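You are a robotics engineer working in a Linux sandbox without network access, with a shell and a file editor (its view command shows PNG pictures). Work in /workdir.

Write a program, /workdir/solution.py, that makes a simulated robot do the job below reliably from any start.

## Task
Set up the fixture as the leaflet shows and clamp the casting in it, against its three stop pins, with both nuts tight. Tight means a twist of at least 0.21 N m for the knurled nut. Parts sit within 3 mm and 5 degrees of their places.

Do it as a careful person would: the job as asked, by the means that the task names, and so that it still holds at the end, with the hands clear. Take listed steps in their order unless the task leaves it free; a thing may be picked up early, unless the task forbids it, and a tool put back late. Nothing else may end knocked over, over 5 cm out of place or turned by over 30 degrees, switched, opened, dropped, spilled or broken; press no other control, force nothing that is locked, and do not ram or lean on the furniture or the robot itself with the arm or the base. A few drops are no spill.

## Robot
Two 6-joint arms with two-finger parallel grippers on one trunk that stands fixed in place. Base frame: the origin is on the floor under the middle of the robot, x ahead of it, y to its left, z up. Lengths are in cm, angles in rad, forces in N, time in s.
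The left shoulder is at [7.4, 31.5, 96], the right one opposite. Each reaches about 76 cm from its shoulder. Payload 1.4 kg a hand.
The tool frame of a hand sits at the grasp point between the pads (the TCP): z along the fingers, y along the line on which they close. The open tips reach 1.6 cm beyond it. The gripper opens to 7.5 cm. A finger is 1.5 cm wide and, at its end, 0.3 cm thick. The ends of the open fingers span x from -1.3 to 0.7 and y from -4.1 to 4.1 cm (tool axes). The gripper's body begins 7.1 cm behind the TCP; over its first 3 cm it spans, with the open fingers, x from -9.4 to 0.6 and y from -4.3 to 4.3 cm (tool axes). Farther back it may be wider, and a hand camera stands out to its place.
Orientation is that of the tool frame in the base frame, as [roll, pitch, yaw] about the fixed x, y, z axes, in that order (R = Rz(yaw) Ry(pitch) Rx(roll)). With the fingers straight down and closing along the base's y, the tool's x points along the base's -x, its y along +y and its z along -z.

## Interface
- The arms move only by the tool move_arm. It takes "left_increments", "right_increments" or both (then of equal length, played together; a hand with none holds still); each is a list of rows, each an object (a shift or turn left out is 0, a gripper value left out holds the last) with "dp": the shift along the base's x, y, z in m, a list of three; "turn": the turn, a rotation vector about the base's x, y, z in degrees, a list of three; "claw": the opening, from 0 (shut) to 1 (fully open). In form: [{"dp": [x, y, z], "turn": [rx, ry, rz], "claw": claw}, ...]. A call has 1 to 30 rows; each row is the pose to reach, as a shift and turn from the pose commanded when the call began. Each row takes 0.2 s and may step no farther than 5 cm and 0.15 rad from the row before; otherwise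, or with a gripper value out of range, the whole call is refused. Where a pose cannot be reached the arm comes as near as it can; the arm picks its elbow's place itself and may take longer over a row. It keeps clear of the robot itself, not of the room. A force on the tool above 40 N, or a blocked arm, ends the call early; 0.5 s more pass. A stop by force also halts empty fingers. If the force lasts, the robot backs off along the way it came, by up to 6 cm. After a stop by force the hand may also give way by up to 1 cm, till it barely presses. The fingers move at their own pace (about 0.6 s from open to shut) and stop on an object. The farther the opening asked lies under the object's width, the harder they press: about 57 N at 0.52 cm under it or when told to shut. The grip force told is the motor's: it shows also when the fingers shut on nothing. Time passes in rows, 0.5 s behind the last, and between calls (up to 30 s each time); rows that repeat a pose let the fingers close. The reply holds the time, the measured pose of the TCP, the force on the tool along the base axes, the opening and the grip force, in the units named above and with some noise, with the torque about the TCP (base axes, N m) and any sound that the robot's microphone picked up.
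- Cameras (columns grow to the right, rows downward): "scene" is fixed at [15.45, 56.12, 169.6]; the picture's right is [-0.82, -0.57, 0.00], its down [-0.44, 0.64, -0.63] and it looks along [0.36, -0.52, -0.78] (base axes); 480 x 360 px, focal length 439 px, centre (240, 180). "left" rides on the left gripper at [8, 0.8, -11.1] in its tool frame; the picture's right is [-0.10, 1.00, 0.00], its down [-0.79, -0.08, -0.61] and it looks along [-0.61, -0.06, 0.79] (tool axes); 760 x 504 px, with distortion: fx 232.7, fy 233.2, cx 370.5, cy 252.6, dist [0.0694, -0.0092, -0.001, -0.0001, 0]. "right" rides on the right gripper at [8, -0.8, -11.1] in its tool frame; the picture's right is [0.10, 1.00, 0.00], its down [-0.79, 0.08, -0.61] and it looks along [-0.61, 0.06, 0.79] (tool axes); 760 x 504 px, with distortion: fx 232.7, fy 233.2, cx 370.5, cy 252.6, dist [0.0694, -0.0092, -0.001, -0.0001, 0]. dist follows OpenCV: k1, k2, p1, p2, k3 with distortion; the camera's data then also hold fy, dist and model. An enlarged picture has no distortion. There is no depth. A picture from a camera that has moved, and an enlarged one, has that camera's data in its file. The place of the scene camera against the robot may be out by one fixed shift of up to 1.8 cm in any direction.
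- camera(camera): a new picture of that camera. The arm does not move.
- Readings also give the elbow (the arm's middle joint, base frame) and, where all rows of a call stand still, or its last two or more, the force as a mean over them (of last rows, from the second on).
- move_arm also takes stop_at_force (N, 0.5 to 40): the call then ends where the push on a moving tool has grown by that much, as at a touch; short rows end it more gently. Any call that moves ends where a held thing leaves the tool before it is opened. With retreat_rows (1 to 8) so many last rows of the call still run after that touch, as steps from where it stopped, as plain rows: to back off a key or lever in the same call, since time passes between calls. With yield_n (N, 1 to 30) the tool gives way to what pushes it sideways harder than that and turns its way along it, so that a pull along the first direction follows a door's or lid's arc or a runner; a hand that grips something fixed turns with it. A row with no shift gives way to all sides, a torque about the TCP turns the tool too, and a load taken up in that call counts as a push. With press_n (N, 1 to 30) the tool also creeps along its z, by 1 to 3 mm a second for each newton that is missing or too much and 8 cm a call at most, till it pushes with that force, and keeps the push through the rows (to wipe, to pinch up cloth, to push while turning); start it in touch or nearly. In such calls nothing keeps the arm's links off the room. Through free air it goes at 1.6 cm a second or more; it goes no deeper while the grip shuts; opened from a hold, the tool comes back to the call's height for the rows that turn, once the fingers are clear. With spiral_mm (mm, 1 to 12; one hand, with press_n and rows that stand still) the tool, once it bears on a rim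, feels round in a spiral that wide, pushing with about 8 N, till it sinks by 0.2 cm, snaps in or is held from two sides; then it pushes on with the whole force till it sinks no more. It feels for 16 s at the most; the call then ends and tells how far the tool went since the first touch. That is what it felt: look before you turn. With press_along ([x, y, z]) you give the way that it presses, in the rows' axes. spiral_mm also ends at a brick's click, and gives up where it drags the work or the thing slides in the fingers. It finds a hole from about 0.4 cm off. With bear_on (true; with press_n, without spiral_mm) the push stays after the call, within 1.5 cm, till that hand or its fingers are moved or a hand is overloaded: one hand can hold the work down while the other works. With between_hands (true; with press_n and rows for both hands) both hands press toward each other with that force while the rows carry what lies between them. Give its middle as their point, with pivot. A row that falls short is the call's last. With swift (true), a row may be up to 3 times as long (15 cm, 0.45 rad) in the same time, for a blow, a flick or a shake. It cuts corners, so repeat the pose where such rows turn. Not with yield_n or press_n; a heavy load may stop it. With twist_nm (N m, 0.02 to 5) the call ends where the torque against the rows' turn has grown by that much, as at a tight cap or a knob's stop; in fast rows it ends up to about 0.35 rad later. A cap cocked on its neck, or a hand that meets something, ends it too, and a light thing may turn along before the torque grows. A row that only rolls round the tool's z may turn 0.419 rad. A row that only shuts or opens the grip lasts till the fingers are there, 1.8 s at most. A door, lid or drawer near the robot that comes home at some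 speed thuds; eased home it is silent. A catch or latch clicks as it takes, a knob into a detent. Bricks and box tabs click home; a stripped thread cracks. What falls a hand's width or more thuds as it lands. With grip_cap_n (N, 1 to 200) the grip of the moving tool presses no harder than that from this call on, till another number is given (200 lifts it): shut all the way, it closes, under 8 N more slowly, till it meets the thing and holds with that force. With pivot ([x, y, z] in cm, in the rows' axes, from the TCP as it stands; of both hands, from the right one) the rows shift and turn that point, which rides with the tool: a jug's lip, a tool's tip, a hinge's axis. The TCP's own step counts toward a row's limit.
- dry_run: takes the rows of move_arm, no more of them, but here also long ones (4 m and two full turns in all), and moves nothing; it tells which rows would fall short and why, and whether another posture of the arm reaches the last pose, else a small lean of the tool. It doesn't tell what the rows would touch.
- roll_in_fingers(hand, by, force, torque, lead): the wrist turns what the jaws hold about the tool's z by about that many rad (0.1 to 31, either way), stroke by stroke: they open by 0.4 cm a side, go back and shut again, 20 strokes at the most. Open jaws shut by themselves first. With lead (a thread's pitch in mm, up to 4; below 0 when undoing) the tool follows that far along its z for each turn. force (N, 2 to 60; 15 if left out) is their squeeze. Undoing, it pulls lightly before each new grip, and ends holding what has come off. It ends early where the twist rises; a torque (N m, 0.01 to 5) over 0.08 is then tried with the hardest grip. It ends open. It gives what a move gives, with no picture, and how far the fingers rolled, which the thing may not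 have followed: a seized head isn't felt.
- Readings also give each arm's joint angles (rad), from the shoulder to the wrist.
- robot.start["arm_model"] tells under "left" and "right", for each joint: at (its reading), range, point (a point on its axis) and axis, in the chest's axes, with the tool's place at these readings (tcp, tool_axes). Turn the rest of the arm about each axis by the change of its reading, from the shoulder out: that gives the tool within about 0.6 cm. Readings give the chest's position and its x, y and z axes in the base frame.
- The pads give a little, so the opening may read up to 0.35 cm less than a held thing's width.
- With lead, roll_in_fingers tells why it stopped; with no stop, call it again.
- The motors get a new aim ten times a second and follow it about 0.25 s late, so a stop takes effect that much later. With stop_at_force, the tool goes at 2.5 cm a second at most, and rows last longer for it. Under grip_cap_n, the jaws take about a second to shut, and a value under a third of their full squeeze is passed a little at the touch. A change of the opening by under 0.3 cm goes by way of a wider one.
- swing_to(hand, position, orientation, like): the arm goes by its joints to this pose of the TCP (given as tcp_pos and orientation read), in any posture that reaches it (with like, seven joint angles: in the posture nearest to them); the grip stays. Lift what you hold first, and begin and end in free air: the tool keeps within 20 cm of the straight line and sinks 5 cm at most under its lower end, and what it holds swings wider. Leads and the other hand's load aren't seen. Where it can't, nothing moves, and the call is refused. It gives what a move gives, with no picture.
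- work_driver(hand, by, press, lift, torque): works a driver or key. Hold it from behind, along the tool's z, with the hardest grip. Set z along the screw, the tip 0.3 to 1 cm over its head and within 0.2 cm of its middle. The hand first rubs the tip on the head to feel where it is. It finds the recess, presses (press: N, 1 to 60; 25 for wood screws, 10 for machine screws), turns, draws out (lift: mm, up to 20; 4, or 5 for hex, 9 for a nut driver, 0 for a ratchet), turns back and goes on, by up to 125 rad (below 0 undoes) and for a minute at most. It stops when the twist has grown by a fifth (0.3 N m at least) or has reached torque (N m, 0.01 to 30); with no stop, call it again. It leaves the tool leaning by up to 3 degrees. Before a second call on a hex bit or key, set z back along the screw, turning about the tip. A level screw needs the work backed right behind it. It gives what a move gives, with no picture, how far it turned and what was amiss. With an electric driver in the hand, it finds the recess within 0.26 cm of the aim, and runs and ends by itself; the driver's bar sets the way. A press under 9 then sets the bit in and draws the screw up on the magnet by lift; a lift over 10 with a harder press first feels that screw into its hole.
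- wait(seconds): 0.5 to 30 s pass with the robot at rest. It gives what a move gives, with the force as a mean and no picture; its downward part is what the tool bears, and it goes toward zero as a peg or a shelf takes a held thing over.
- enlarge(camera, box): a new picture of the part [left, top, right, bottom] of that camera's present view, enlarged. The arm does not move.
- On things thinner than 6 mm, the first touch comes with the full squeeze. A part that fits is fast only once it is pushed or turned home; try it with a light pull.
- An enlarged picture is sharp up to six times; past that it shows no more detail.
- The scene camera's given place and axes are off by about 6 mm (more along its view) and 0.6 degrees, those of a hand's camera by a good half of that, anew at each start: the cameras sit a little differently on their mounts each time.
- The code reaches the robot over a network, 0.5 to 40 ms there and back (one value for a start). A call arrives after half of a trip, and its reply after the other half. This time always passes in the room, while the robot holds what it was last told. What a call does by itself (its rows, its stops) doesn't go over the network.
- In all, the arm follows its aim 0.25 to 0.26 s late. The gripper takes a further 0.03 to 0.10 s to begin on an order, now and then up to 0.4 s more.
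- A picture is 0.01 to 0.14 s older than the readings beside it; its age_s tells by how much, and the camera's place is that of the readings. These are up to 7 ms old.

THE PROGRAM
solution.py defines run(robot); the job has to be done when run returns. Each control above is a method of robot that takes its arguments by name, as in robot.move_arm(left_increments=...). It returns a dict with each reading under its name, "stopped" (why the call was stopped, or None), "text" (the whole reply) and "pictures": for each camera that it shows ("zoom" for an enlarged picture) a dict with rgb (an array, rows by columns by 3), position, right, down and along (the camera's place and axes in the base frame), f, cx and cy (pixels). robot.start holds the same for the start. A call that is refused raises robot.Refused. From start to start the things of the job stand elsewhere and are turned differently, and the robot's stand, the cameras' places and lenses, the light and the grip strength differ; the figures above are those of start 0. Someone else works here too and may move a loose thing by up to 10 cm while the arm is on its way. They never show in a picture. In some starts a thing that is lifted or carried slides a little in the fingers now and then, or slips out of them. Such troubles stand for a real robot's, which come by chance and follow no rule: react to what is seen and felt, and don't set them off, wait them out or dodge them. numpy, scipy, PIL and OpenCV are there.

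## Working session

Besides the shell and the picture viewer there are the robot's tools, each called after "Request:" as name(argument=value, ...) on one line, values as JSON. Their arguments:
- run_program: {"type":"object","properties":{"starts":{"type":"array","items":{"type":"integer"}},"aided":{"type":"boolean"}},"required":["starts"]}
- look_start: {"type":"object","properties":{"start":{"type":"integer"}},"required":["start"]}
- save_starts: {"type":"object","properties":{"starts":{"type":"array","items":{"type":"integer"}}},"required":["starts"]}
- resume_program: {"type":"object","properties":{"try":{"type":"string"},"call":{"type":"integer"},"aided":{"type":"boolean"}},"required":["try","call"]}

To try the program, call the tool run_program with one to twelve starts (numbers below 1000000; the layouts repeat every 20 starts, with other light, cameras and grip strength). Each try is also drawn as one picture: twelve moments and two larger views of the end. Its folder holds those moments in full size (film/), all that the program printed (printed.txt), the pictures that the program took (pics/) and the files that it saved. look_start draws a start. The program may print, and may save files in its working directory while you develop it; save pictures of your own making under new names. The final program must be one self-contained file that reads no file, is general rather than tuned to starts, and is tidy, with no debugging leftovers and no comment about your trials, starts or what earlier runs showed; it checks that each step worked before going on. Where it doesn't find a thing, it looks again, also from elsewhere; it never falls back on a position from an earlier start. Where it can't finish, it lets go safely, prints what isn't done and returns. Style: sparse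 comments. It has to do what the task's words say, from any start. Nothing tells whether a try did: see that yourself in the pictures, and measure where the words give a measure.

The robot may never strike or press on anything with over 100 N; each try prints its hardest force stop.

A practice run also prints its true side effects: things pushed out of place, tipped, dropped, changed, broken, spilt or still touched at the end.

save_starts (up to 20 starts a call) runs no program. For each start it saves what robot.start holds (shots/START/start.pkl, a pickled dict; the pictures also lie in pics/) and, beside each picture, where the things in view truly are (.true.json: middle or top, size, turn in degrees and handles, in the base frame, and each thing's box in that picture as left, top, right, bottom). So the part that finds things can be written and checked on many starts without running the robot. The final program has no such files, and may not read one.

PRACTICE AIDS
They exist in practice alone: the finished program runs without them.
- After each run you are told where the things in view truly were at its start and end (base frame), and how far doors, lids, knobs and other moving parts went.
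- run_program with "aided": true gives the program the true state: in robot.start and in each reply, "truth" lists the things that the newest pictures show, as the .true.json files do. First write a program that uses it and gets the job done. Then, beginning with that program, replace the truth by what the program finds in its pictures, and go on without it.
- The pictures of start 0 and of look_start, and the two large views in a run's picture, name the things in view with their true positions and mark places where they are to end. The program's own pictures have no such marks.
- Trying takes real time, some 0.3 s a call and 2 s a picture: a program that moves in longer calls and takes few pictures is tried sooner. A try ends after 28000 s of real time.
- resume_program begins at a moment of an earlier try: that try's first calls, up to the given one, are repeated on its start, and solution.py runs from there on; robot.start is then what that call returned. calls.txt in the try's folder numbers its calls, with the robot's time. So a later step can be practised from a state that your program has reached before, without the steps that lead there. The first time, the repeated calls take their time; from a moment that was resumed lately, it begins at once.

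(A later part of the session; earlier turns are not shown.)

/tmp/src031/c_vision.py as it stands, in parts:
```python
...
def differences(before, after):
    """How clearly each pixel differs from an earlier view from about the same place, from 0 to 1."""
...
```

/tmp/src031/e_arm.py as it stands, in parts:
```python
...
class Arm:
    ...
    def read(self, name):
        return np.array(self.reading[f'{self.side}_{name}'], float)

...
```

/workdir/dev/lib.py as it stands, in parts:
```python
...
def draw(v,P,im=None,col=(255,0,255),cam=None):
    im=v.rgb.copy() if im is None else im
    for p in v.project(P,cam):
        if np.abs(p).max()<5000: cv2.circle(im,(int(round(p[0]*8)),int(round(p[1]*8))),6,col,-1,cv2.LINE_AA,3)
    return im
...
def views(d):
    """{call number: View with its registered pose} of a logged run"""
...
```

Request:
run_program(starts=[1,3])

```text
start 1: the program ran to its end; ended at 410 s after 154 calls; force stops 0; side effects: none; picture: runs/031_start1/film.png
truly, at the start (base frame, cm): rest pad middle [53.3, 31.7, 76.0], turned -90.0 degrees; rest pad middle [53.3, 22.7, 76.0], turned -90.0 degrees; rest pad middle [58.7, 27.2, 76.0], turned -90.0 degrees; stop pin middle [58.7, 31.7, 77.3], turned -90.0 degrees; stop pin middle [58.8, 18.3, 77.3], turned -90.0 degrees; stop pin middle [53.3, 18.3, 77.3], turned -90.0 degrees; heel post middle [53.3, 27.2, 77.1], turned -90.0 degrees; heel post middle [58.7, 22.8, 77.1], turned -90.0 degrees; master casting middle [51.5, -24.6, 76.3], turned -96.0 degrees; strap clamp middle [55.9, -38.0, 76.2], turned -96.0 degrees; thick washer middle [53.4, 39.5, 76.1], turned -90.0 degrees; strap clamp middle [56.4, -43.2, 76.2], turned -83.0 degrees; thick washer middle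 [58.6, 39.5, 76.1], turned -90.0 degrees; knurled nut middle [38.4, 16.5, 74.9], turned -114.0 degrees; knurled nut middle [45.2, 22.1, 74.9], turned -111.0 degrees
truly, at the end (base frame, cm): rest pad middle [53.3, 31.7, 76.0], turned -90.0 degrees; rest pad middle [74.9, 9.9, 74.9], turned 146.0 degrees; rest pad middle [58.7, 27.2, 76.0], turned -90.0 degrees; stop pin middle [58.7, 31.7, 77.3], turned -90.0 degrees; stop pin middle [58.7, 18.3, 77.3], turned -97.0 degrees; stop pin middle [53.3, 18.3, 77.3], turned -90.0 degrees; heel post middle [53.3, 27.2, 77.1], turned -90.0 degrees; heel post middle [58.8, 22.8, 77.1], turned -91.0 degrees; master casting middle [51.5, -24.6, 76.3], turned -96.0 degrees; strap clamp middle [55.9, -38.0, 76.2], turned -96.0 degrees; thick washer middle [53.4, 39.5, 76.1], turned -90.0 degrees; strap clamp middle [56.4, -43.2, 76.2], turned -83.0 degrees; thick washer middle [58.6, 39.5, 76.1], turned -90.0 degrees; knurled nut middle [38.4, 16.5, 74.9], turned -114.0 degrees; knurled nut middle [45.2, 22.1, 74.9], turned -111.0 degrees
rest pad 1: the rest pad has slipped in the fingers.
rest pad 1: the rest pad lies where no hand can take it.
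rest pad 1: the rest pad lies where no hand can take it.
rest pad 1: the rest pad lies where no hand can take it.
Not done: rest pad 1, rest pad 2, rest pad 3, stop pin 1, stop pin 2, stop pin 3, heel post 1, heel post 2, casting, far strap, near strap, far washer, near washer, far knurled nut, near knurled nut.

start 3: the program ran to its end; ended at 1730 s after 818 calls; force stops 0; side effects: none; picture: runs/031_start3/film.png
truly, at the start (base frame, cm): rest pad middle [53.3, 31.7, 76.0], turned -90.0 degrees; rest pad middle [53.3, 22.7, 76.0], turned -90.0 degrees; rest pad middle [58.7, 27.2, 76.0], turned -90.0 degrees; stop pin middle [58.7, 31.7, 77.3], turned -90.0 degrees; stop pin middle [58.8, 18.3, 77.3], turned -90.0 degrees; stop pin middle [53.3, 18.3, 77.3], turned -90.0 degrees; heel post middle [53.3, 27.2, 77.1], turned -90.0 degrees; heel post middle [58.7, 22.8, 77.1], turned -90.0 degrees; master casting middle [57.8, -24.9, 76.3], turned -92.0 degrees; strap clamp middle [56.6, -37.0, 76.2], turned -88.0 degrees; thick washer middle [53.4, 39.5, 76.1], turned -90.0 degrees; strap clamp middle [55.3, -43.9, 76.2], turned -90.0 degrees; thick washer middle [58.6, 39.5, 76.1], turned -90.0 degrees; knurled nut middle [40.5, 23.7, 74.9], turned -82.0 degrees; knurled nut middle [47.2, 21.6, 74.9], turned -97.0 degrees
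truly, at the end (base frame, cm): rest pad middle [52.0, -6.0, 76.0], turned -130.0 degrees; rest pad middle [55.9, 3.5, 76.0], turned -79.0 degrees; rest pad middle [48.1, 3.5, 76.0], turned -103.0 degrees; stop pin middle [50.0, -9.3, 77.3], turned -135.0 degrees; stop pin middle [57.8, 7.2, 77.3], turned -124.0 degrees; stop pin middle [57.8, -5.5, 77.3], turned -125.0 degrees; heel post middle [61.8, 3.5, 77.1], turned -97.0 degrees; heel post middle [42.2, 3.5, 77.1], turned -101.0 degrees; master casting middle [52.1, -0.1, 79.7], turned -90.0 degrees; strap clamp middle [59.0, 3.5, 79.6], turned -90.0 degrees; thick washer middle [58.9, 3.4, 80.5], turned -113.0 degrees; strap clamp middle [45.1, 3.6, 79.6], turned 91.0 degrees; thick washer middle [45.1, 3.6, 80.5], turned 154.0 degrees; knurled nut middle [58.9, 3.5, 81.7], turned -161.0 degrees; knurled nut middle [45.1, 3.5, 81.7], turned -176.0 degrees
far strap: the strap has slipped in the fingers.
near strap: the strap has slipped in the fingers.
far washer: the washer has slipped in the fingers.
near washer: the washer has slipped in the fingers.
far knurled nut: the knurled nut has slipped in the fingers.
near knurled nut: the knurled nut has slipped in the fingers.
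The casting is clamped against its stop pins, and both nuts are tight.
```

```bash
cd /workdir; for s in 1 3; do echo == $s; grep -E "STEP|WITHDRAW|HUNT|EXAMINE|MOVE|STOPPED|TEXT|DROP|NOVEL" runs/031_start$s/dbg.txt | cut -c1-220; done
```

```text
== 1
000 STEP finding the plate and the parts 0.0 0.09
022 STEP rest pad 1 44.0 53.91
034 DROP rest pad [  1.18  22.58  10.68]
035 TEXT heard: thud
036 WITHDRAW the rest pad has slipped in the fingers 63.4 80.52
038 HUNT rest pad
043 NOVEL 8.26 [23, 24, 25] [ 7.75  6.75  0.60] [ 1.26 22.72 -0.01] [14.25 37.25 -1.40] [21.50 10.50 -1.40] [-0.25 23.75  0.60]
048 EXAMINE rest pad [ 7.75  6.75  0.60] False 
053 EXAMINE rest pad [ 1.26 22.72 -0.01] False 
058 EXAMINE rest pad [14.25 37.25 -1.40] False 
061 EXAMINE rest pad [21.50 10.50 -1.40] True rest pad [22.99  9.83 -1.21] lean90 yaw147
061 MOVE left rest pad [22.99  9.83 -1.21] lean90 yaw147 4.01 None
061 MOVE right rest pad [22.99  9.83 -1.21] lean90 yaw147 3.02 None
061 WITHDRAW the rest pad lies where no hand can take it 120.5 154.75
063 HUNT rest pad
068 NOVEL 9.49 [23, 24, 25] [14.50 -0.25 -1.40] [ 1.26 22.72 -0.01] [14.25 37.25 -1.40] [ 7.25  6.75  0.60] [21.50 10.50 -1.40]
073 EXAMINE rest pad [14.50 -0.25 -1.40] False 
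078 EXAMINE rest pad [ 1.26 22.72 -0.01] False 
083 EXAMINE rest pad [14.25 37.25 -1.40] False 
088 EXAMINE rest pad [ 7.25  6.75  0.60] False 
091 EXAMINE rest pad [21.50 10.50 -1.40] True rest pad [23.00  9.82 -1.21] lean89 yaw147
091 MOVE left rest pad [23.00  9.82 -1.21] lean89 yaw147 4.36 None
091 MOVE right rest pad [23.00  9.82 -1.21] lean89 yaw147 4.08 None
091 WITHDRAW the rest pad lies where no hand can take it 206.4 259.36
093 HUNT rest pad
098 NOVEL 8.85 [23, 24, 25] [14.00 37.50 -1.40] [ 1.26 22.72 -0.01] [14.25 -0.50 -1.40] [18.00  3.50 -1.40] [ 7.50  7.00  0.60]
103 EXAMINE rest pad [14.00 37.50 -1.40] False 
108 EXAMINE rest pad [ 1.26 22.72 -0.01] False 
113 EXAMINE rest pad [14.25 -0.50 -1.40] False 
118 EXAMINE rest pad [18.00  3.50 -1.40] False 
123 EXAMINE rest pad [ 7.50  7.00  0.60] False 
154 EXAMINE rest pad [20.95 11.99 -0.57] True rest pad [22.97  9.84 -1.19] lean89 yaw147
154 MOVE left rest pad [22.97  9.84 -1.19] lean89 yaw147 4.76 None
154 MOVE right rest pad [22.97  9.84 -1.19] lean89 yaw147 4.47 None
154 WITHDRAW the rest pad lies where no hand can take it 409.6 547.53
154 WITHDRAW None 409.6 547.53
== 3
000 STEP finding the plate and the parts 0.0 0.08
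022 STEP rest pad 1 45.7 54.35
049 STEP rest pad 2 82.5 110.38
084 STEP rest pad 3 134.5 176.9
115 STEP stop pin 1 182.9 241.66
145 STEP stop pin 2 228.5 308.12
174 STEP stop pin 3 271.8 370.2
225 STEP heel post 1 342.9 472.95
257 STEP heel post 2 396.5 551.96
298 STEP casting 460.3 644.93
333 STEP far strap 513.0 724.0
364 WITHDRAW the strap has slipped in the fingers 577.1 803.91
367 HUNT strap
372 NOVEL 13.05 [335, 336, 337] [-7.75 -9.00  0.60] [  4.60 -36.93   0.18] [  4.00 -33.75  -1.40] [-14.00  39.75  -1.40] [ 5.75 49.75 -1.40]
375 EXAMINE strap [-7.75 -9.00  0.60] True strap [-9.86 -6.97 -0.24] lean0 yaw-37
401 STEP near strap 645.0 909.75
434 DROP strap [-8.81 -4.48 10.73]
435 TEXT heard: thud
436 WITHDRAW the strap has slipped in the fingers 715.6 998.63
439 HUNT strap
444 NOVEL 13.05 [404, 405, 406] [-7.25 -2.50  0.60] [  3.33 -43.83   0.17] [  4.50 -41.75  -1.40] [-14.50  55.75  -1.40] [-13.25  38.00  -1.40]
447 EXAMINE strap [-7.25 -2.50  0.60] True strap [-8.04 -3.58 -0.16] lean0 yaw46
475 STEP far washer 793.3 1115.13
487 DROP washer [  8.28  10.24  12.06]
488 TEXT heard: thud
489 WITHDRAW the washer has slipped in the fingers 823.9 1152.56
491 HUNT washer
496 NOVEL 12.61 [477, 478, 479] [  8.50  10.00   0.60] [  1.41  39.49   0.10] [ 1.25 40.25 -1.40] [14.75  2.25 -1.40] [16.75 35.25 -1.40]
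499 EXAMINE washer [  8.50  10.00   0.60] True washer [ 8.27 10.08 -0.02] lean0 yaw0
523 STEP near washer 890.9 1277.52
538 DROP washer [  1.93  17.03  11.53]
539 TEXT heard: thud
540 WITHDRAW the washer has slipped in the fingers 924.8 1315.04
543 HUNT washer
548 NOVEL 12.65 [525, 526, 527] [  2.00  17.00   0.60] [  6.59  39.49   0.11] [ 11.00   0.25   0.60] [ 6.50 40.00 -1.40] [17.50 33.75 -1.40]
551 EXAMINE washer [  2.00  17.00   0.60] True washer [  1.92  16.81   0.10] lean0 yaw0
574 STEP far knurled nut 989.5 1425.44
586 DROP knurled nut [-11.63  24.00  10.75]
587 TEXT heard: thud
588 WITHDRAW the knurled nut has slipped in the fingers 1023.2 1459.11
590 HUNT knurled nut
595 NOVEL 11.06 [576, 577, 578] [12.00 -0.25 -1.40] [-11.54  23.67  -1.12] [16.75 34.00 -1.40] [-13.25  24.75  -1.40] [ 4.25  5.75  3.51]
600 EXAMINE knurled nut [12.00 -0.25 -1.40] False 
603 EXAMINE knurled nut [-11.54  23.67  -1.12] True knurled nut [-11.92  23.94  -1.74] lean1 yaw0
694 STOPPED stopped in row 3 (left hand): the torque grew by the amount asked; the commanded pose is now the measured one
697 STOPPED stopped in row 3 (left hand): the torque grew by the amount asked; the commanded pose is now the measured one
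701 STEP near knurled nut 1384.2 1941.81
714 EXAMINE knurled nut [-4.80 21.57 -1.11] False 
714 HUNT knurled nut
719 NOVEL 12.45 [705, 706, 707] [-6.50 30.00 -1.40] [-4.80 21.57 -1.11] [-5.75 23.50 -1.40] [  2.50  20.50   0.60] [15.75 35.25 -1.40]
722 EXAMINE knurled nut [-6.50 30.00 -1.40] True knurled nut [-6.61 29.91 -1.77] lean1 yaw-0
731 DROP knurled nut [-4.11 22.53 11.12]
732 TEXT heard: thud
733 WITHDRAW the knurled nut has slipped in the fingers 1438.0 2013.12
735 HUNT knurled nut
740 NOVEL 11.68 [705, 706, 707] [-4.00 24.00 -1.40] [-4.80 21.57 -1.11] [14.50 35.00 -1.40] [ 7.50  5.00  0.60] [ 3.50  7.25  3.51]
743 EXAMINE knurled nut [-4.00 24.00 -1.40] True knurled nut [-4.14 22.51 -1.86] lean1 yaw0
806 STOPPED stopped in row 24 (left hand): the torque grew by the amount asked; the commanded pose is now the measured one
810 STOPPED stopped in row 3 (left hand): the torque grew by the amount asked; the commanded pose is now the measured one
814 WITHDRAW None 1719.7 2411.26
```

```bash
cd /workdir; cat > /tmp/t4.py <<'EOF'
exec(open('/workdir/dev/lib.py').read())
V=views('/workdir/runs/031_start1');ims=[]
for a,b in zip((23,24,25),(41,42,43)):
    A,B=V[a](),V[b]();ch=differences(A,B);im=B.rgb.copy();im[...,0]=np.maximum(im[...,0],ch*255);im[...,1:]=im[...,1:]*(1-ch[...,None])
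    im=draw(B,np.array([[7.75,6.75,.6],[14.25,37.25,-1.4],[21.5,10.5,-1.4],[14.5,-.25,-1.4]]),im,(0,255,0))
    ims.append(cv2.resize(im,(760,505)))
cv2.imwrite('/tmp/m.png',np.vstack([np.hstack(ims[1:]),np.hstack([ims[0],0*ims[0]])])[...,::-1])
EOF
python3 /tmp/t4.py
```

```text
(no output)
```

View /tmp/m.png

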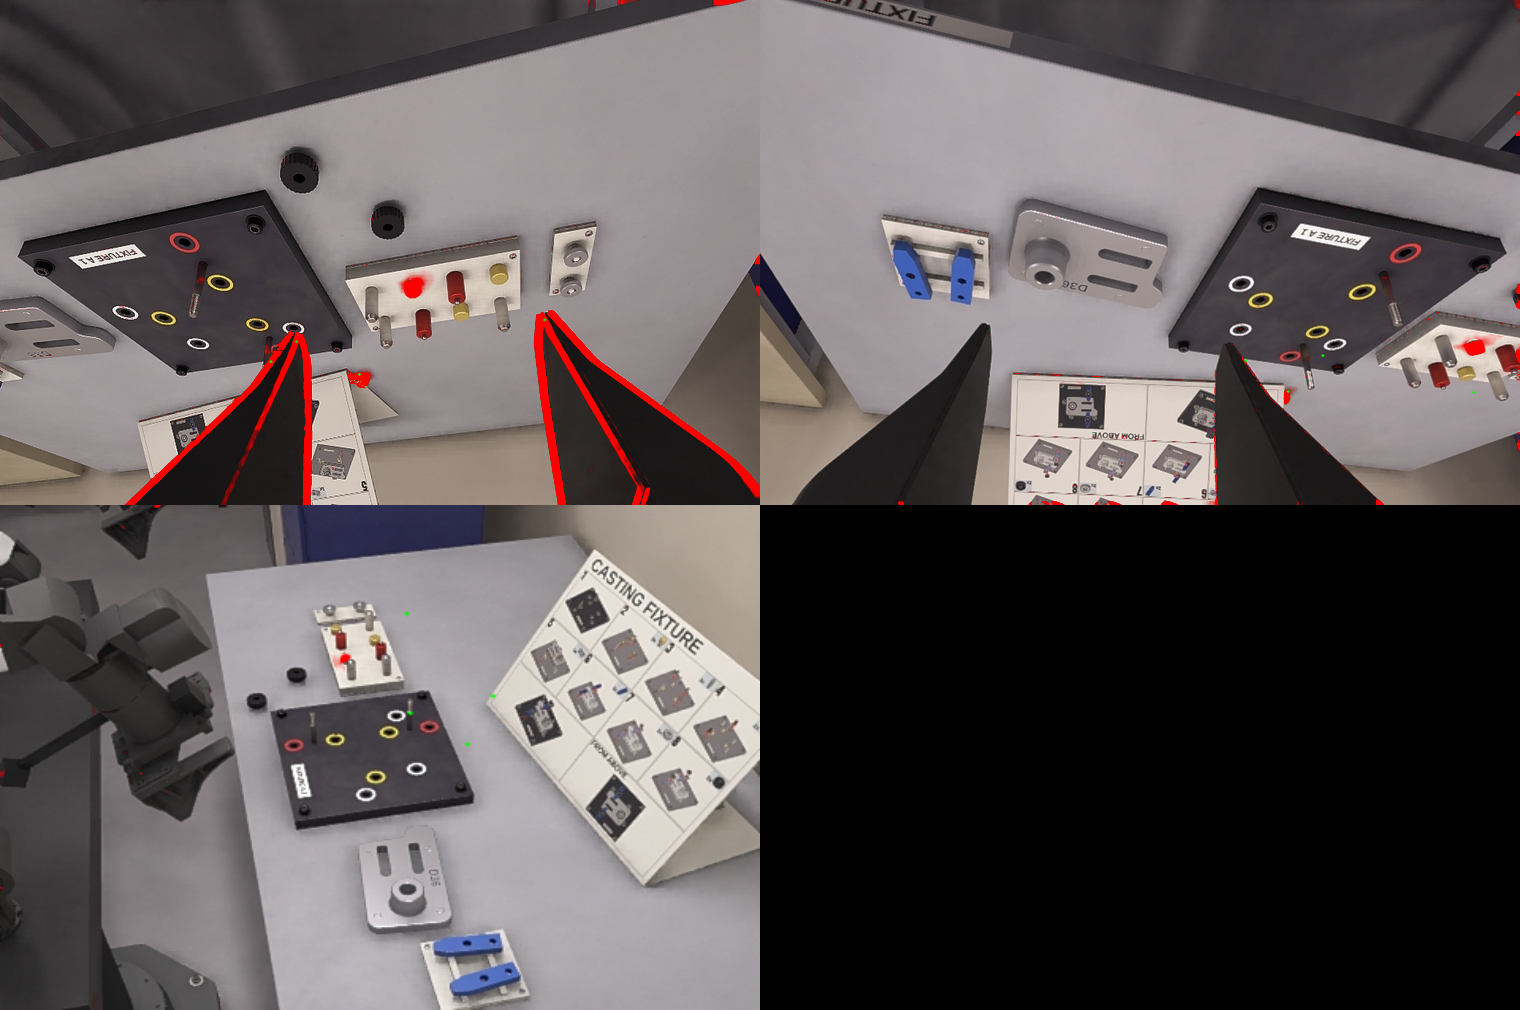

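```bash
cd /workdir; ls; ls dev src; wc -l src/*; cat dev/mk.sh; cat src/a_base.py
```

```text
dev
pics
runs
shots
solution.py
src
start0
dev:
ba.py
base0.py
drops8.pkl
fake.py
fing.py
fr.py
fr2.py
h.py
jl.py
kin.py
lib.py
mk.sh
mont.py
off.py
pic.py
r.py
replay.py
rp2.py
shape.py
sub.py
u.py
walk.py
x1.py
x10.py
x11.py
x12.py
x2.py
x3.py
x4.py
x5.py
x6.py
x7.py
x8.py
x9.py

src:
a_base.py
b_shapes.py
c_vision.py
d_parts.py
e_arm.py
f_sight.py
g_hands.py
h_strays.py
i_job.py
   100 src/a_base.py
   177 src/b_shapes.py
   227 src/c_vision.py
   220 src/d_parts.py
   345 src/e_arm.py
   247 src/f_sight.py
   212 src/g_hands.py
   354 src/h_strays.py
   216 src/i_job.py
  2098 total
#!/bin/bash
# mk.sh [extra files]: builds solution.py
cd /workdir; for f in src/*.py "$@"; do cat $f; echo; echo; done > solution.py
"""Sets up the casting fixture as its leaflet shows and clamps the casting in it.

Lengths are in cm. The world frame is the fixture plate's: its origin lies in the middle of the
plate's face, z points up and x runs from the near stud to the far one.
"""
import functools
import itertools

import cv2
import numpy as np
from scipy.optimize import least_squares
from scipy.spatial import ConvexHull
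from scipy.spatial.transform import Rotation

X, Y, Z = np.eye(3)


class Trouble(Exception):
    """A step did not work out."""


class Lost(Trouble):
    """The held thing has left the fingers."""


def vec(*values):
    return np.array(values, float)


def unit(v):
    return v / (np.linalg.norm(v, axis=-1, keepdims=True) + 1e-12)


def norm(v):
    return float(np.linalg.norm(v))


def rot(w):
    return cv2.Rodrigues(np.array(w, float))[0]


def rotvec(matrix):
    return Rotation.from_matrix(matrix).as_rotvec()


def angle_between(a, b):
    return float(np.degrees(np.arccos(np.clip(unit(a) @ unit(b), -1, 1))))


def turn_onto(a, b):
    """The least turn that takes one direction to another."""
    return unit(np.cross(a, b)) * np.radians(angle_between(a, b))


def frame(*axes):
    return Rotation.from_matrix(np.transpose(axes)).as_matrix()


def yawed(degrees):
    return rot(Z * np.radians(degrees))


def wrap(degrees):
    return (degrees + 180.0) % 360.0 - 180.0


def bearing(v):
    return float(np.degrees(np.arctan2(v[1], v[0])))


class Pose:
    def __init__(self, p=(0, 0, 0), R=np.eye(3)):
        self.p, self.R = np.array(p, float), R

    def __call__(self, points):
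        return np.asarray(points, float) @ self.R.T + self.p

    def __mul__(self, other):
        return Pose(self(other.p), self.R @ other.R)

    def inverse(self):
        return Pose(-self.p @ self.R, self.R.T)

    def moved(self, shift, turn=(0, 0, 0)):
        return Pose(self.p + shift, rot(turn) @ self.R)

    def to(self, other):
        """The shift and turn that lead from this pose to the other."""
        return np.r_[other.p - self.p, rotvec(other.R @ self.R.T)]

    def turned_about(self, point, turn):
        return Pose(point + rot(turn) @ (self.p - point), rot(turn) @ self.R)

    @property
    def yaw(self):
        return bearing(self.R[:, 0])

    @property
    def lean(self):
        return angle_between(self.R[:, 2], Z)
```

```bash
cd /workdir; cat src/b_shapes.py src/c_vision.py
```

```text
# ---------------------------------------------------------------- shapes

def circle(x, y, radius, count=40):
    angles = np.arange(count) * 2 * np.pi / count
    return np.c_[x + radius * np.cos(angles), y + radius * np.sin(angles)]


def rounded(corners):
    """A polygon from (x, y, radius) corners."""
    points = []
    for before, corner, after in zip(np.roll(corners, 1, 0), np.array(corners), np.roll(corners, -1, 0)):
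        a, b = unit(before[:2] - corner[:2]), unit(after[:2] - corner[:2])
        half = np.arccos(a @ b) / 2
        middle = corner[:2] + unit(a + b) * corner[2] / np.sin(half)
        first, last = (corner[:2] + v * corner[2] / np.tan(half) - middle for v in (a, b))
        points += [middle + corner[2] * unit(first + t * (last - first))
                   for t in np.linspace(0, 1, 7 if corner[2] else 1)]
    return np.array(points)


def rectangle(x0, x1, y0, y1, radius=0.0):
    return rounded([(x0, y0, radius), (x1, y0, radius), (x1, y1, radius), (x0, y1, radius)])


def trace(polygon, height, spacing):
    """Points at even steps round a polygon, with their tangents."""
    sides = np.roll(polygon, -1, 0) - polygon
    lengths = np.linalg.norm(sides, axis=1)
    ends = np.cumsum(lengths)
    count = max(int(ends[-1] / spacing), 14)
    at = (np.arange(count) + 0.5) * ends[-1] / count
    side = np.searchsorted(ends, at)
    tangents = unit(sides[side])
    points = polygon[side] + tangents * (at - ends[side] + lengths[side])[:, None]
    return np.c_[points, np.full(count, height)], np.c_[tangents, np.zeros(count)]


def segment(a, b, spacing):
    count = max(int(norm(b - a) / spacing), 1)
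    return a + (b - a) * ((np.arange(count) + 0.5) / count)[:, None], np.tile(unit(b - a), (count, 1))


def joined(curves):
    curves = list(curves) + [(np.zeros((0, 3)), np.zeros((0, 3)))]
    return np.vstack([c[0] for c in curves]), np.vstack([c[1] for c in curves])


class Region:
    """Signed distances to a polygon with holes."""

    def __init__(self, outline, holes=()):
        self.low = outline.min(0) - 1
        self.cell = max(np.ptp(outline, axis=0).max() / 500, 0.015)
        size = ((outline.max(0) + 1 - self.low) / self.cell).astype(int) + 1
        mask = np.zeros(size[::-1], np.uint8)
        for polygon, value in [(outline, 1)] + [(hole, 0) for hole in holes]:
            cv2.fillPoly(mask, [np.round((polygon - self.low) / self.cell * 16).astype(np.int32)], value, shift=4)
        outside, inside = (cv2.distanceTransform(m, cv2.DIST_L2, 5) for m in (1 - mask, mask))
        self.map = (outside - inside + mask) * self.cell

    def distance(self, u, v):
        u, v = (u - self.low[0]) / self.cell, (v - self.low[1]) / self.cell
        i, j = np.clip(v, 0, self.map.shape[0] - 1), np.clip(u, 0, self.map.shape[1] - 1)
        return self.map[(i + 0.5).astype(int), (j + 0.5).astype(int)] + np.hypot(i - v, j - u) * self.cell


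class Lathe:
    """A solid of revolution from its (radius, height) profile, which runs up the outside."""

    def __init__(self, profile, at=(0, 0)):
        self.profile, self.at = np.array(profile, float), vec(*at, 0)
        bore = self.profile.copy()
        bore[bore[:, 0] == 0, 0] = -1
        self.region = Region(bore)
        radius, low, high = self.profile[:, 0].max(), self.profile[:, 1].min(), self.profile[:, 1].max()
        self.bounds = self.at + vec(-radius, -radius, low), self.at + vec(radius, radius, high)

    def distance(self, points):
        points = points - self.at
        return self.region.distance(np.hypot(points[..., 0], points[..., 1]), points[..., 2])

    def edges(self, eye, spacing):
        curves, eye = [], eye - self.at
        for (r0, z0), (r1, z1) in zip(self.profile, np.roll(self.profile, -1, 0)):
            if r0 > 0:
                curves.append(trace(circle(0, 0, r0, 90), z0, spacing))
            if r0 > 0 and z1 - z0 > 0.2:
                graze = (r0 + (r1 - r0) / (z1 - z0) * (eye[2] - z0)) / max(norm(eye[:2]), 1e-6)
                for side in (1, -1) if abs(graze) < 0.9 else ():
                    out = yawed(bearing(eye) + side * np.degrees(np.arccos(graze)))[:, 0]
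                    curves.append(segment(r0 * out + z0 * Z, r1 * out + z1 * Z, spacing / 2))
        points, tangents = joined(curves)
        return points + self.at, tangents


class Prism:
    def __init__(self, outline, low, high, holes=(), marks=()):
        self.outline, self.low, self.high = np.array(outline, float), low, high
        self.drawn = [self.outline, *holes, *marks]
        self.region = Region(self.outline, holes)
        self.bounds = vec(*self.outline.min(0), low), vec(*self.outline.max(0), high)

    def distance(self, points):
        flat = self.region.distance(points[..., 0], points[..., 1])
        upright = np.maximum(self.low - points[..., 2], points[..., 2] - self.high)
        return np.where((flat > 0) & (upright > 0), np.hypot(flat, upright), np.maximum(flat, upright))

    def edges(self, eye, spacing):
        curves = [trace(polygon, self.high, spacing) for polygon in self.drawn]
        curves.append(trace(self.outline, self.low, spacing * 1.5))
        sides = unit(np.roll(self.outline, -1, 0) - self.outline)
        for corner, a, b in zip(self.outline, sides, np.roll(sides, 1, 0)):
            if a @ b < 0.6:
                curves.append(segment(vec(*corner, self.low), vec(*corner, self.high), spacing))
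        return joined(curves)


class Hull:
    def __init__(self, points):
        self.planes = np.unique(ConvexHull(points).equations.round(4), axis=0)
        self.points, self.bounds = points, (points.min(0), points.max(0))

    def distance(self, points):
        return (points @ self.planes[:, :3].T + self.planes[:, 3]).max(-1)


class Body:
    """Solids at a pose."""

    def __init__(self, solids, pose):
        self.solids, self.pose = solids, pose

    def distance(self, points):
        local = self.pose.inverse()(points)
        return np.min([solid.distance(local) for solid in self.solids], 0)

    def corners(self):
        return self.pose([c for solid in self.solids for c in itertools.product(*zip(*solid.bounds))])

    def wires(self):
        """Points on the body's edges and round its sides."""
        return self.pose(joined(solid.edges(eye, 0.5) for solid in self.solids for eye in (99 * X, 99 * Y))[0])

    def hides(self, points, eye, margin):
        inverse = self.pose.inverse()
        points = inverse(points)
        rays = inverse(eye) - points
        hidden = np.zeros(len(points), bool)
        for solid in self.solids:
            with np.errstate(divide='ignore', invalid='ignore'):
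                a, b = (solid.bounds[0] - 0.3 - points) / rays, (solid.bounds[1] + 0.3 - points) / rays
            near, far = np.minimum(a, b).max(1).clip(0), np.maximum(a, b).min(1).clip(None, 1)
            met = np.flatnonzero((near < far) & ~hidden)
            steps = near[met, None] + (far - near)[met, None] * np.linspace(0, 1, 22) ** 1.5
            hidden[met] = solid.distance(points[met, None] + rays[met, None] * steps[..., None]).min(1) < margin
        return hidden

    def edges(self, eye, spacing, others=(), margin=-0.03):
        """The edges that can be seen from the eye, in the body's own frame."""
        local = self.pose.inverse()(eye)
        points, tangents = joined(solid.edges(local, spacing) for solid in self.solids)
        for body in (self, *others):
            seen = ~body.hides(self.pose(points), eye, -0.025 if body is self else margin)
            points, tangents = points[seen], tangents[seen]
        return points, tangents


def share_hidden(points, eye, bodies):
    return np.any([body.hides(points, eye, 0) for body in bodies], 0).mean()


def box(low, high):
    return Hull(np.array(list(itertools.product(*zip(low, high))), float))


def box_under(height):
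    return Body([box((-90, -90, height - 5), (90, 90, height))], Pose())
# ---------------------------------------------------------------- pictures

class View:
    """A picture with the pose of its camera (x right, y down, z along)."""

    def __init__(self, picture, pose):
        self.pose = pose
        self.rgb = picture['rgb']
        self.f = vec(picture['f'], picture.get('fy', picture['f']))
        self.centre = vec(picture['cx'], picture['cy']) - 0.5
        self.dist = picture.get('dist')
        self.size = vec(*self.rgb.shape[1::-1])
        self.bright = np.percentile(self.rgb[::4, ::4], 90)
        self.tone = cv2.GaussianBlur(self.rgb.astype(np.float32) + 40, (0, 0), 0.7)

    def project(self, points, pose=None):
        pose = pose or self.pose
        local = (points - pose.p) @ pose.R
        xy = local[..., :2] / np.maximum(local[..., 2:], 0.05)
        if self.dist is not None:
            k1, k2, p1, p2 = self.dist[:4]
            x, y = xy[..., 0], xy[..., 1]
            r = np.minimum(x * x + y * y, 4.5)
            s = 1 + k1 * r + k2 * r * r
            xy = np.stack([x * s + 2 * p1 * x * y + p2 * (r + 2 * x * x),
                           y * s + 2 * p2 * x * y + p1 * (r + 2 * y * y)], -1)
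        return xy * self.f + self.centre

    def rays(self, pixels):
        xy = (np.asarray(pixels, float).reshape(-1, 2) - self.centre) / self.f
        if self.dist is not None:
            xy = cv2.undistortPointsIter(xy[:, None], np.eye(3), np.array(self.dist, float),
                                         None, None, (3, 20, 1e-9))[:, 0]
        return np.c_[xy, np.ones(len(xy))] @ self.pose.R.T

    def on_plane(self, pixels, height):
        rays = self.rays(pixels)
        return self.pose.p + rays * (height - self.pose.p[2]) / np.minimum(rays[:, 2:], -1e-3)

    def scale(self, point):
        """Pixels per cm at a point."""
        return self.f[0] / max((point - self.pose.p) @ self.pose.R[:, 2], 1.0)

    def shows(self, pixels):
        return ((pixels > 2) & (pixels < self.size - 3)).all(-1)

    def colour(self, points):
        pixels = self.project(points)
        pixels = pixels[self.shows(pixels)]
        return np.median(sample(self.rgb, pixels[None])[0], 0) if len(pixels) else None


class Camera:
    def __init__(self, robot, name):
        self.robot, self.name, self.lens = robot, name, robot.start['pictures'][name]
        self.first_pose = Pose(self.lens['position'], frame(*(self.lens[axis] for axis in ('right', 'down', 'along'))))

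    def view(self, pose, point=None, half_width=None):
        """A picture taken from a pose, enlarged round a point if one is given."""
        if point is None:
            return View(self.robot.camera(camera=self.name)['pictures'][self.name], pose)
        whole = View(self.lens, pose)
        half = np.clip(half_width * whole.scale(point) / whole.size[0], 1 / 12, 0.395) * whole.size
        middle = np.clip(whole.project(point), half, whole.size - half)
        picture = self.robot.enlarge(camera=self.name, box=[round(v) for v in (*middle - half, *middle + half)])
        return View(picture['pictures']['zoom'], pose)


def sample(image, pixels):
    return cv2.remap(image, pixels.astype(np.float32), None, cv2.INTER_LINEAR,
                     borderMode=cv2.BORDER_REPLICATE)


def differences(before, after):
    """How clearly each pixel differs from an earlier view from about the same place, from 0 to 1."""
    greys = [cv2.cvtColor(view.rgb, cv2.COLOR_RGB2GRAY) for view in (after, before)]
    corners = cv2.goodFeaturesToTrack(greys[0], 400, 0.005, 8)
    moved = cv2.calcOpticalFlowPyrLK(*greys, corners, None, maxLevel=4)[0]
    warp = cv2.findHomography(corners, moved, cv2.RANSAC, 1.0)[0]
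    old = cv2.warpPerspective(np.log(before.tone), np.eye(3) if warp is None else warp, greys[0].shape[::-1],
                              flags=cv2.INTER_LINEAR | cv2.WARP_INVERSE_MAP, borderMode=cv2.BORDER_REPLICATE)
    new = np.log(after.tone)
    new -= np.median((new - old)[::4, ::4], (0, 1))
    around = np.ones((3, 3))
    excess = np.maximum(new - cv2.dilate(old, around), cv2.erode(old, around) - new).max(2)
    return np.clip((excess - 0.03) / 0.15, 0, 1)


def edge_field(tone, blur, floor=0.012):
    """Edge directions as doubled angles, of length near 1 on an edge of any contrast."""
    gx, gy = (cv2.Sobel(np.log(tone), cv2.CV_32F, a, b) / 8 for a, b in ((1, 0), (0, 1)))
    xx, yy, xy = (gx * gx).mean(2), (gy * gy).mean(2), (gx * gy).mean(2)
    field = np.dstack([xx - yy, 2 * xy]) / (xx + yy + floor ** 2)[..., None]
    return cv2.GaussianBlur(field, (0, 0), blur)


def doubled(normals):
    return np.stack([normals[..., 0] ** 2 - normals[..., 1] ** 2,
                     2 * normals[..., 0] * normals[..., 1]], -1)


def image_normals(view, points, tangents, camera=None):
    pixels = view.project(points, camera)
    along = unit(view.project(points + 0.01 * tangents, camera) - pixels)
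    return pixels, along[..., ::-1] * vec(-1, 1)


def agreement(view, field, points, tangents, shifts, camera=None, even=0.0):
    """How well an enlarged picture's edges agree with a shape's, for each shift of the shape.

    With even near 1 all directions of its edges count alike, so that one straight line is no match.
    """
    camera = camera or view.pose
    lens = camera.R @ np.array([[view.f[0], 0, 0], [0, view.f[1], 0], [*view.centre, 1]])
    u, v, depth = (np.float32(a)[:, None] + np.float32(b)
                   for a, b in zip((shifts @ lens).T, ((points - camera.p) @ lens).T))
    depth = np.maximum(depth, 0.1)
    normals = doubled(image_normals(view, points, tangents, camera)[1])
    weights = np.exp(3 * normals @ normals.T).mean(1, keepdims=True) ** -even
    found = cv2.remap(field, u / depth, v / depth, cv2.INTER_NEAREST)
    return found.reshape(len(shifts), -1) @ np.float32(normals * weights / weights.sum()).ravel()


def edge_offsets(view, pixels, normals, reach, rising):
    """How far along each normal the likeliest edge lies, and how strong it is."""
    steps = np.arange(-np.ceil(reach) - 1, np.ceil(reach) + 1.1, 0.5)
    line = pixels[:, None] + normals[:, None] * steps[:, None]
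    side = normals[:, None, ::-1] * vec(-1, 1)
    profile = sum(sample(view.tone, line + k * side) for k in (-1.2, 0, 1.2)) / 3
    change = profile[:, 2:] - profile[:, :-2]
    slope = np.sqrt((change ** 2).mean(2)) * ~(rising[:, None] & (change.sum(2) < 0))
    before, here, after = slope[:, :-2], slope[:, 1:-1], slope[:, 2:]
    steps = steps[2:-2]
    contrast = here / profile[:, 2:-2].mean(2)
    merit = np.sqrt(contrast) * ((here >= before) & (here > after)) * np.exp(-0.7 * (steps / reach) ** 2)
    rows, best = np.arange(len(pixels)), merit.argmax(1)
    a, b, c = before[rows, best], here[rows, best], after[rows, best]
    offsets = steps[best] + np.clip(0.25 * (a - c) / np.minimum(a - 2 * b + c, -1e-9), -0.25, 0.25)
    return offsets, contrast[rows, best] * (merit[rows, best] > 0)


class Fit:
    def __init__(self, values, spread, support, count):
        self.values, self.spread, self.support, self.count = values, spread, support, count


def fit_edges(view, model, sigma, reaches, start=None, painted=False):
    """Finds the values for which a model's edges lie on the picture's.

    model(values, frozen) gives the edge points, their tangents, the camera's pose and what it
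    needs to give the same points again for values nearby. The values' prior is 0 +- sigma.
    Painted edges lie at height 0 and have their bright side to the right.
    """
    sigma = np.asarray(sigma, float)
    values = np.zeros(len(sigma)) if start is None else np.array(start, float)
    spread, support, count = np.diag(sigma ** 2), 0.0, 0
    for reach in reaches:
        points, tangents, camera, frozen = model(values, None)
        pixels, normals = image_normals(view, points, tangents, camera)
        keep = view.shows(pixels)
        if keep.sum() < 12:
            return Fit(values, np.diag(sigma ** 2), 0.0, 0)
        pixels, normals = pixels[keep], normals[keep]
        offsets, strength = edge_offsets(view, pixels, normals, reach, painted & (points[keep, 2] == 0))
        slopes = []
        for step in np.diag(sigma * 1e-3):
            points, _, camera, _ = model(values + step, frozen)
            slopes.append(((view.project(points[keep], camera) - pixels) * normals).sum(1) * 1e3)
        slopes = np.array(slopes).T
        trust = np.clip((strength - 0.004) / 0.02, 0, 1)
        change, noise = np.zeros(len(sigma)), max(reach / 4, 0.5)
        for width in (4, 2, 1, 1):
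            miss = offsets - slopes @ change
            weight = trust / (1 + (miss / (width * noise)) ** 2) ** 2 / (3 * noise) ** 2
            normal = slopes.T @ (slopes * weight[:, None]) + np.eye(len(sigma))
            change = np.linalg.solve(normal, slopes.T @ (weight * offsets) - values / sigma)
        values = values + change * sigma
        spread = np.linalg.inv(normal) * np.outer(sigma, sigma)
        agree = (np.abs(offsets - slopes @ change) < max(1.0, reach / 2.5)) & (strength > 0.009)
        support, count = float(agree.mean()), int(agree.sum())
    return Fit(values, spread, support, count)


def reaches(first):
    """Search widths in pixels, from wide to narrow."""
    first = float(np.clip(first, 3, 40))
    return [first, *np.geomspace(first, 1.5, 3 + int(np.log2(first / 1.5) * 1.3))]


def fit_body(view, body, pivot, shifts, turns, others, reach):
    """Fits a body's pose. The columns of shifts and of turns about the pivot are its likely errors."""
    start = body.pose
    spacing = float(np.clip(4 / view.scale(pivot), 0.08, 0.4))

    def posed(values):
        return start.turned_about(pivot, turns @ values[3:]).moved(shifts @ values[:3])

    def model(values, frozen):
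        pose = posed(values)
        frozen = frozen or Body(body.solids, pose).edges(view.pose.p, spacing, others, 0.08)
        return pose(frozen[0]), frozen[1] @ pose.R.T, view.pose, frozen

    fit = fit_edges(view, model, np.ones(6), reaches(reach * view.scale(pivot)))
    fit.pose = posed(fit.values)
    return fit


def likely_poses(view, solids, poses, half, step, others=()):
    """Tries a shape's poses, each shifted about within a level square. The best come first."""
    field = edge_field(view.tone, max(0.55 * step * view.scale(poses[0].p), 0.7))
    tiles = int(np.ceil(half / (25 * step)))
    steps = np.arange(-half / tiles, half / tiles + step / 2, step)
    grid = np.stack(np.meshgrid(steps, steps, [0]), -1).reshape(-1, 3)
    found = []
    for tile in itertools.product(*[np.linspace(-half, half, 2 * tiles + 1)[1::2]] * 2, [0]):
        if not view.shows(view.project(poses[0].p + tile + grid[::7])).any():
            continue
        for pose in (pose.moved(tile) for pose in poses):
            points, tangents = Body(solids, pose).edges(view.pose.p, 3 * step, others)
            if len(points) < 10:
                continue
            some = np.linspace(0, len(points) - 1, min(len(points), 90)).astype(int)
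            scores = agreement(view, field, pose(points[some]), tangents[some] @ pose.R.T, grid, even=0.5)
            square = scores.reshape(len(steps), -1)
            peaks = np.flatnonzero((square == cv2.dilate(square, np.ones((7, 7)))) & (square > 0.15))
            found += [(float(scores[k]), pose, grid[k]) for k in peaks]
    return [pose.moved(shift) for _, pose, shift in sorted(found, key=lambda entry: -entry[0])[:400]]
```

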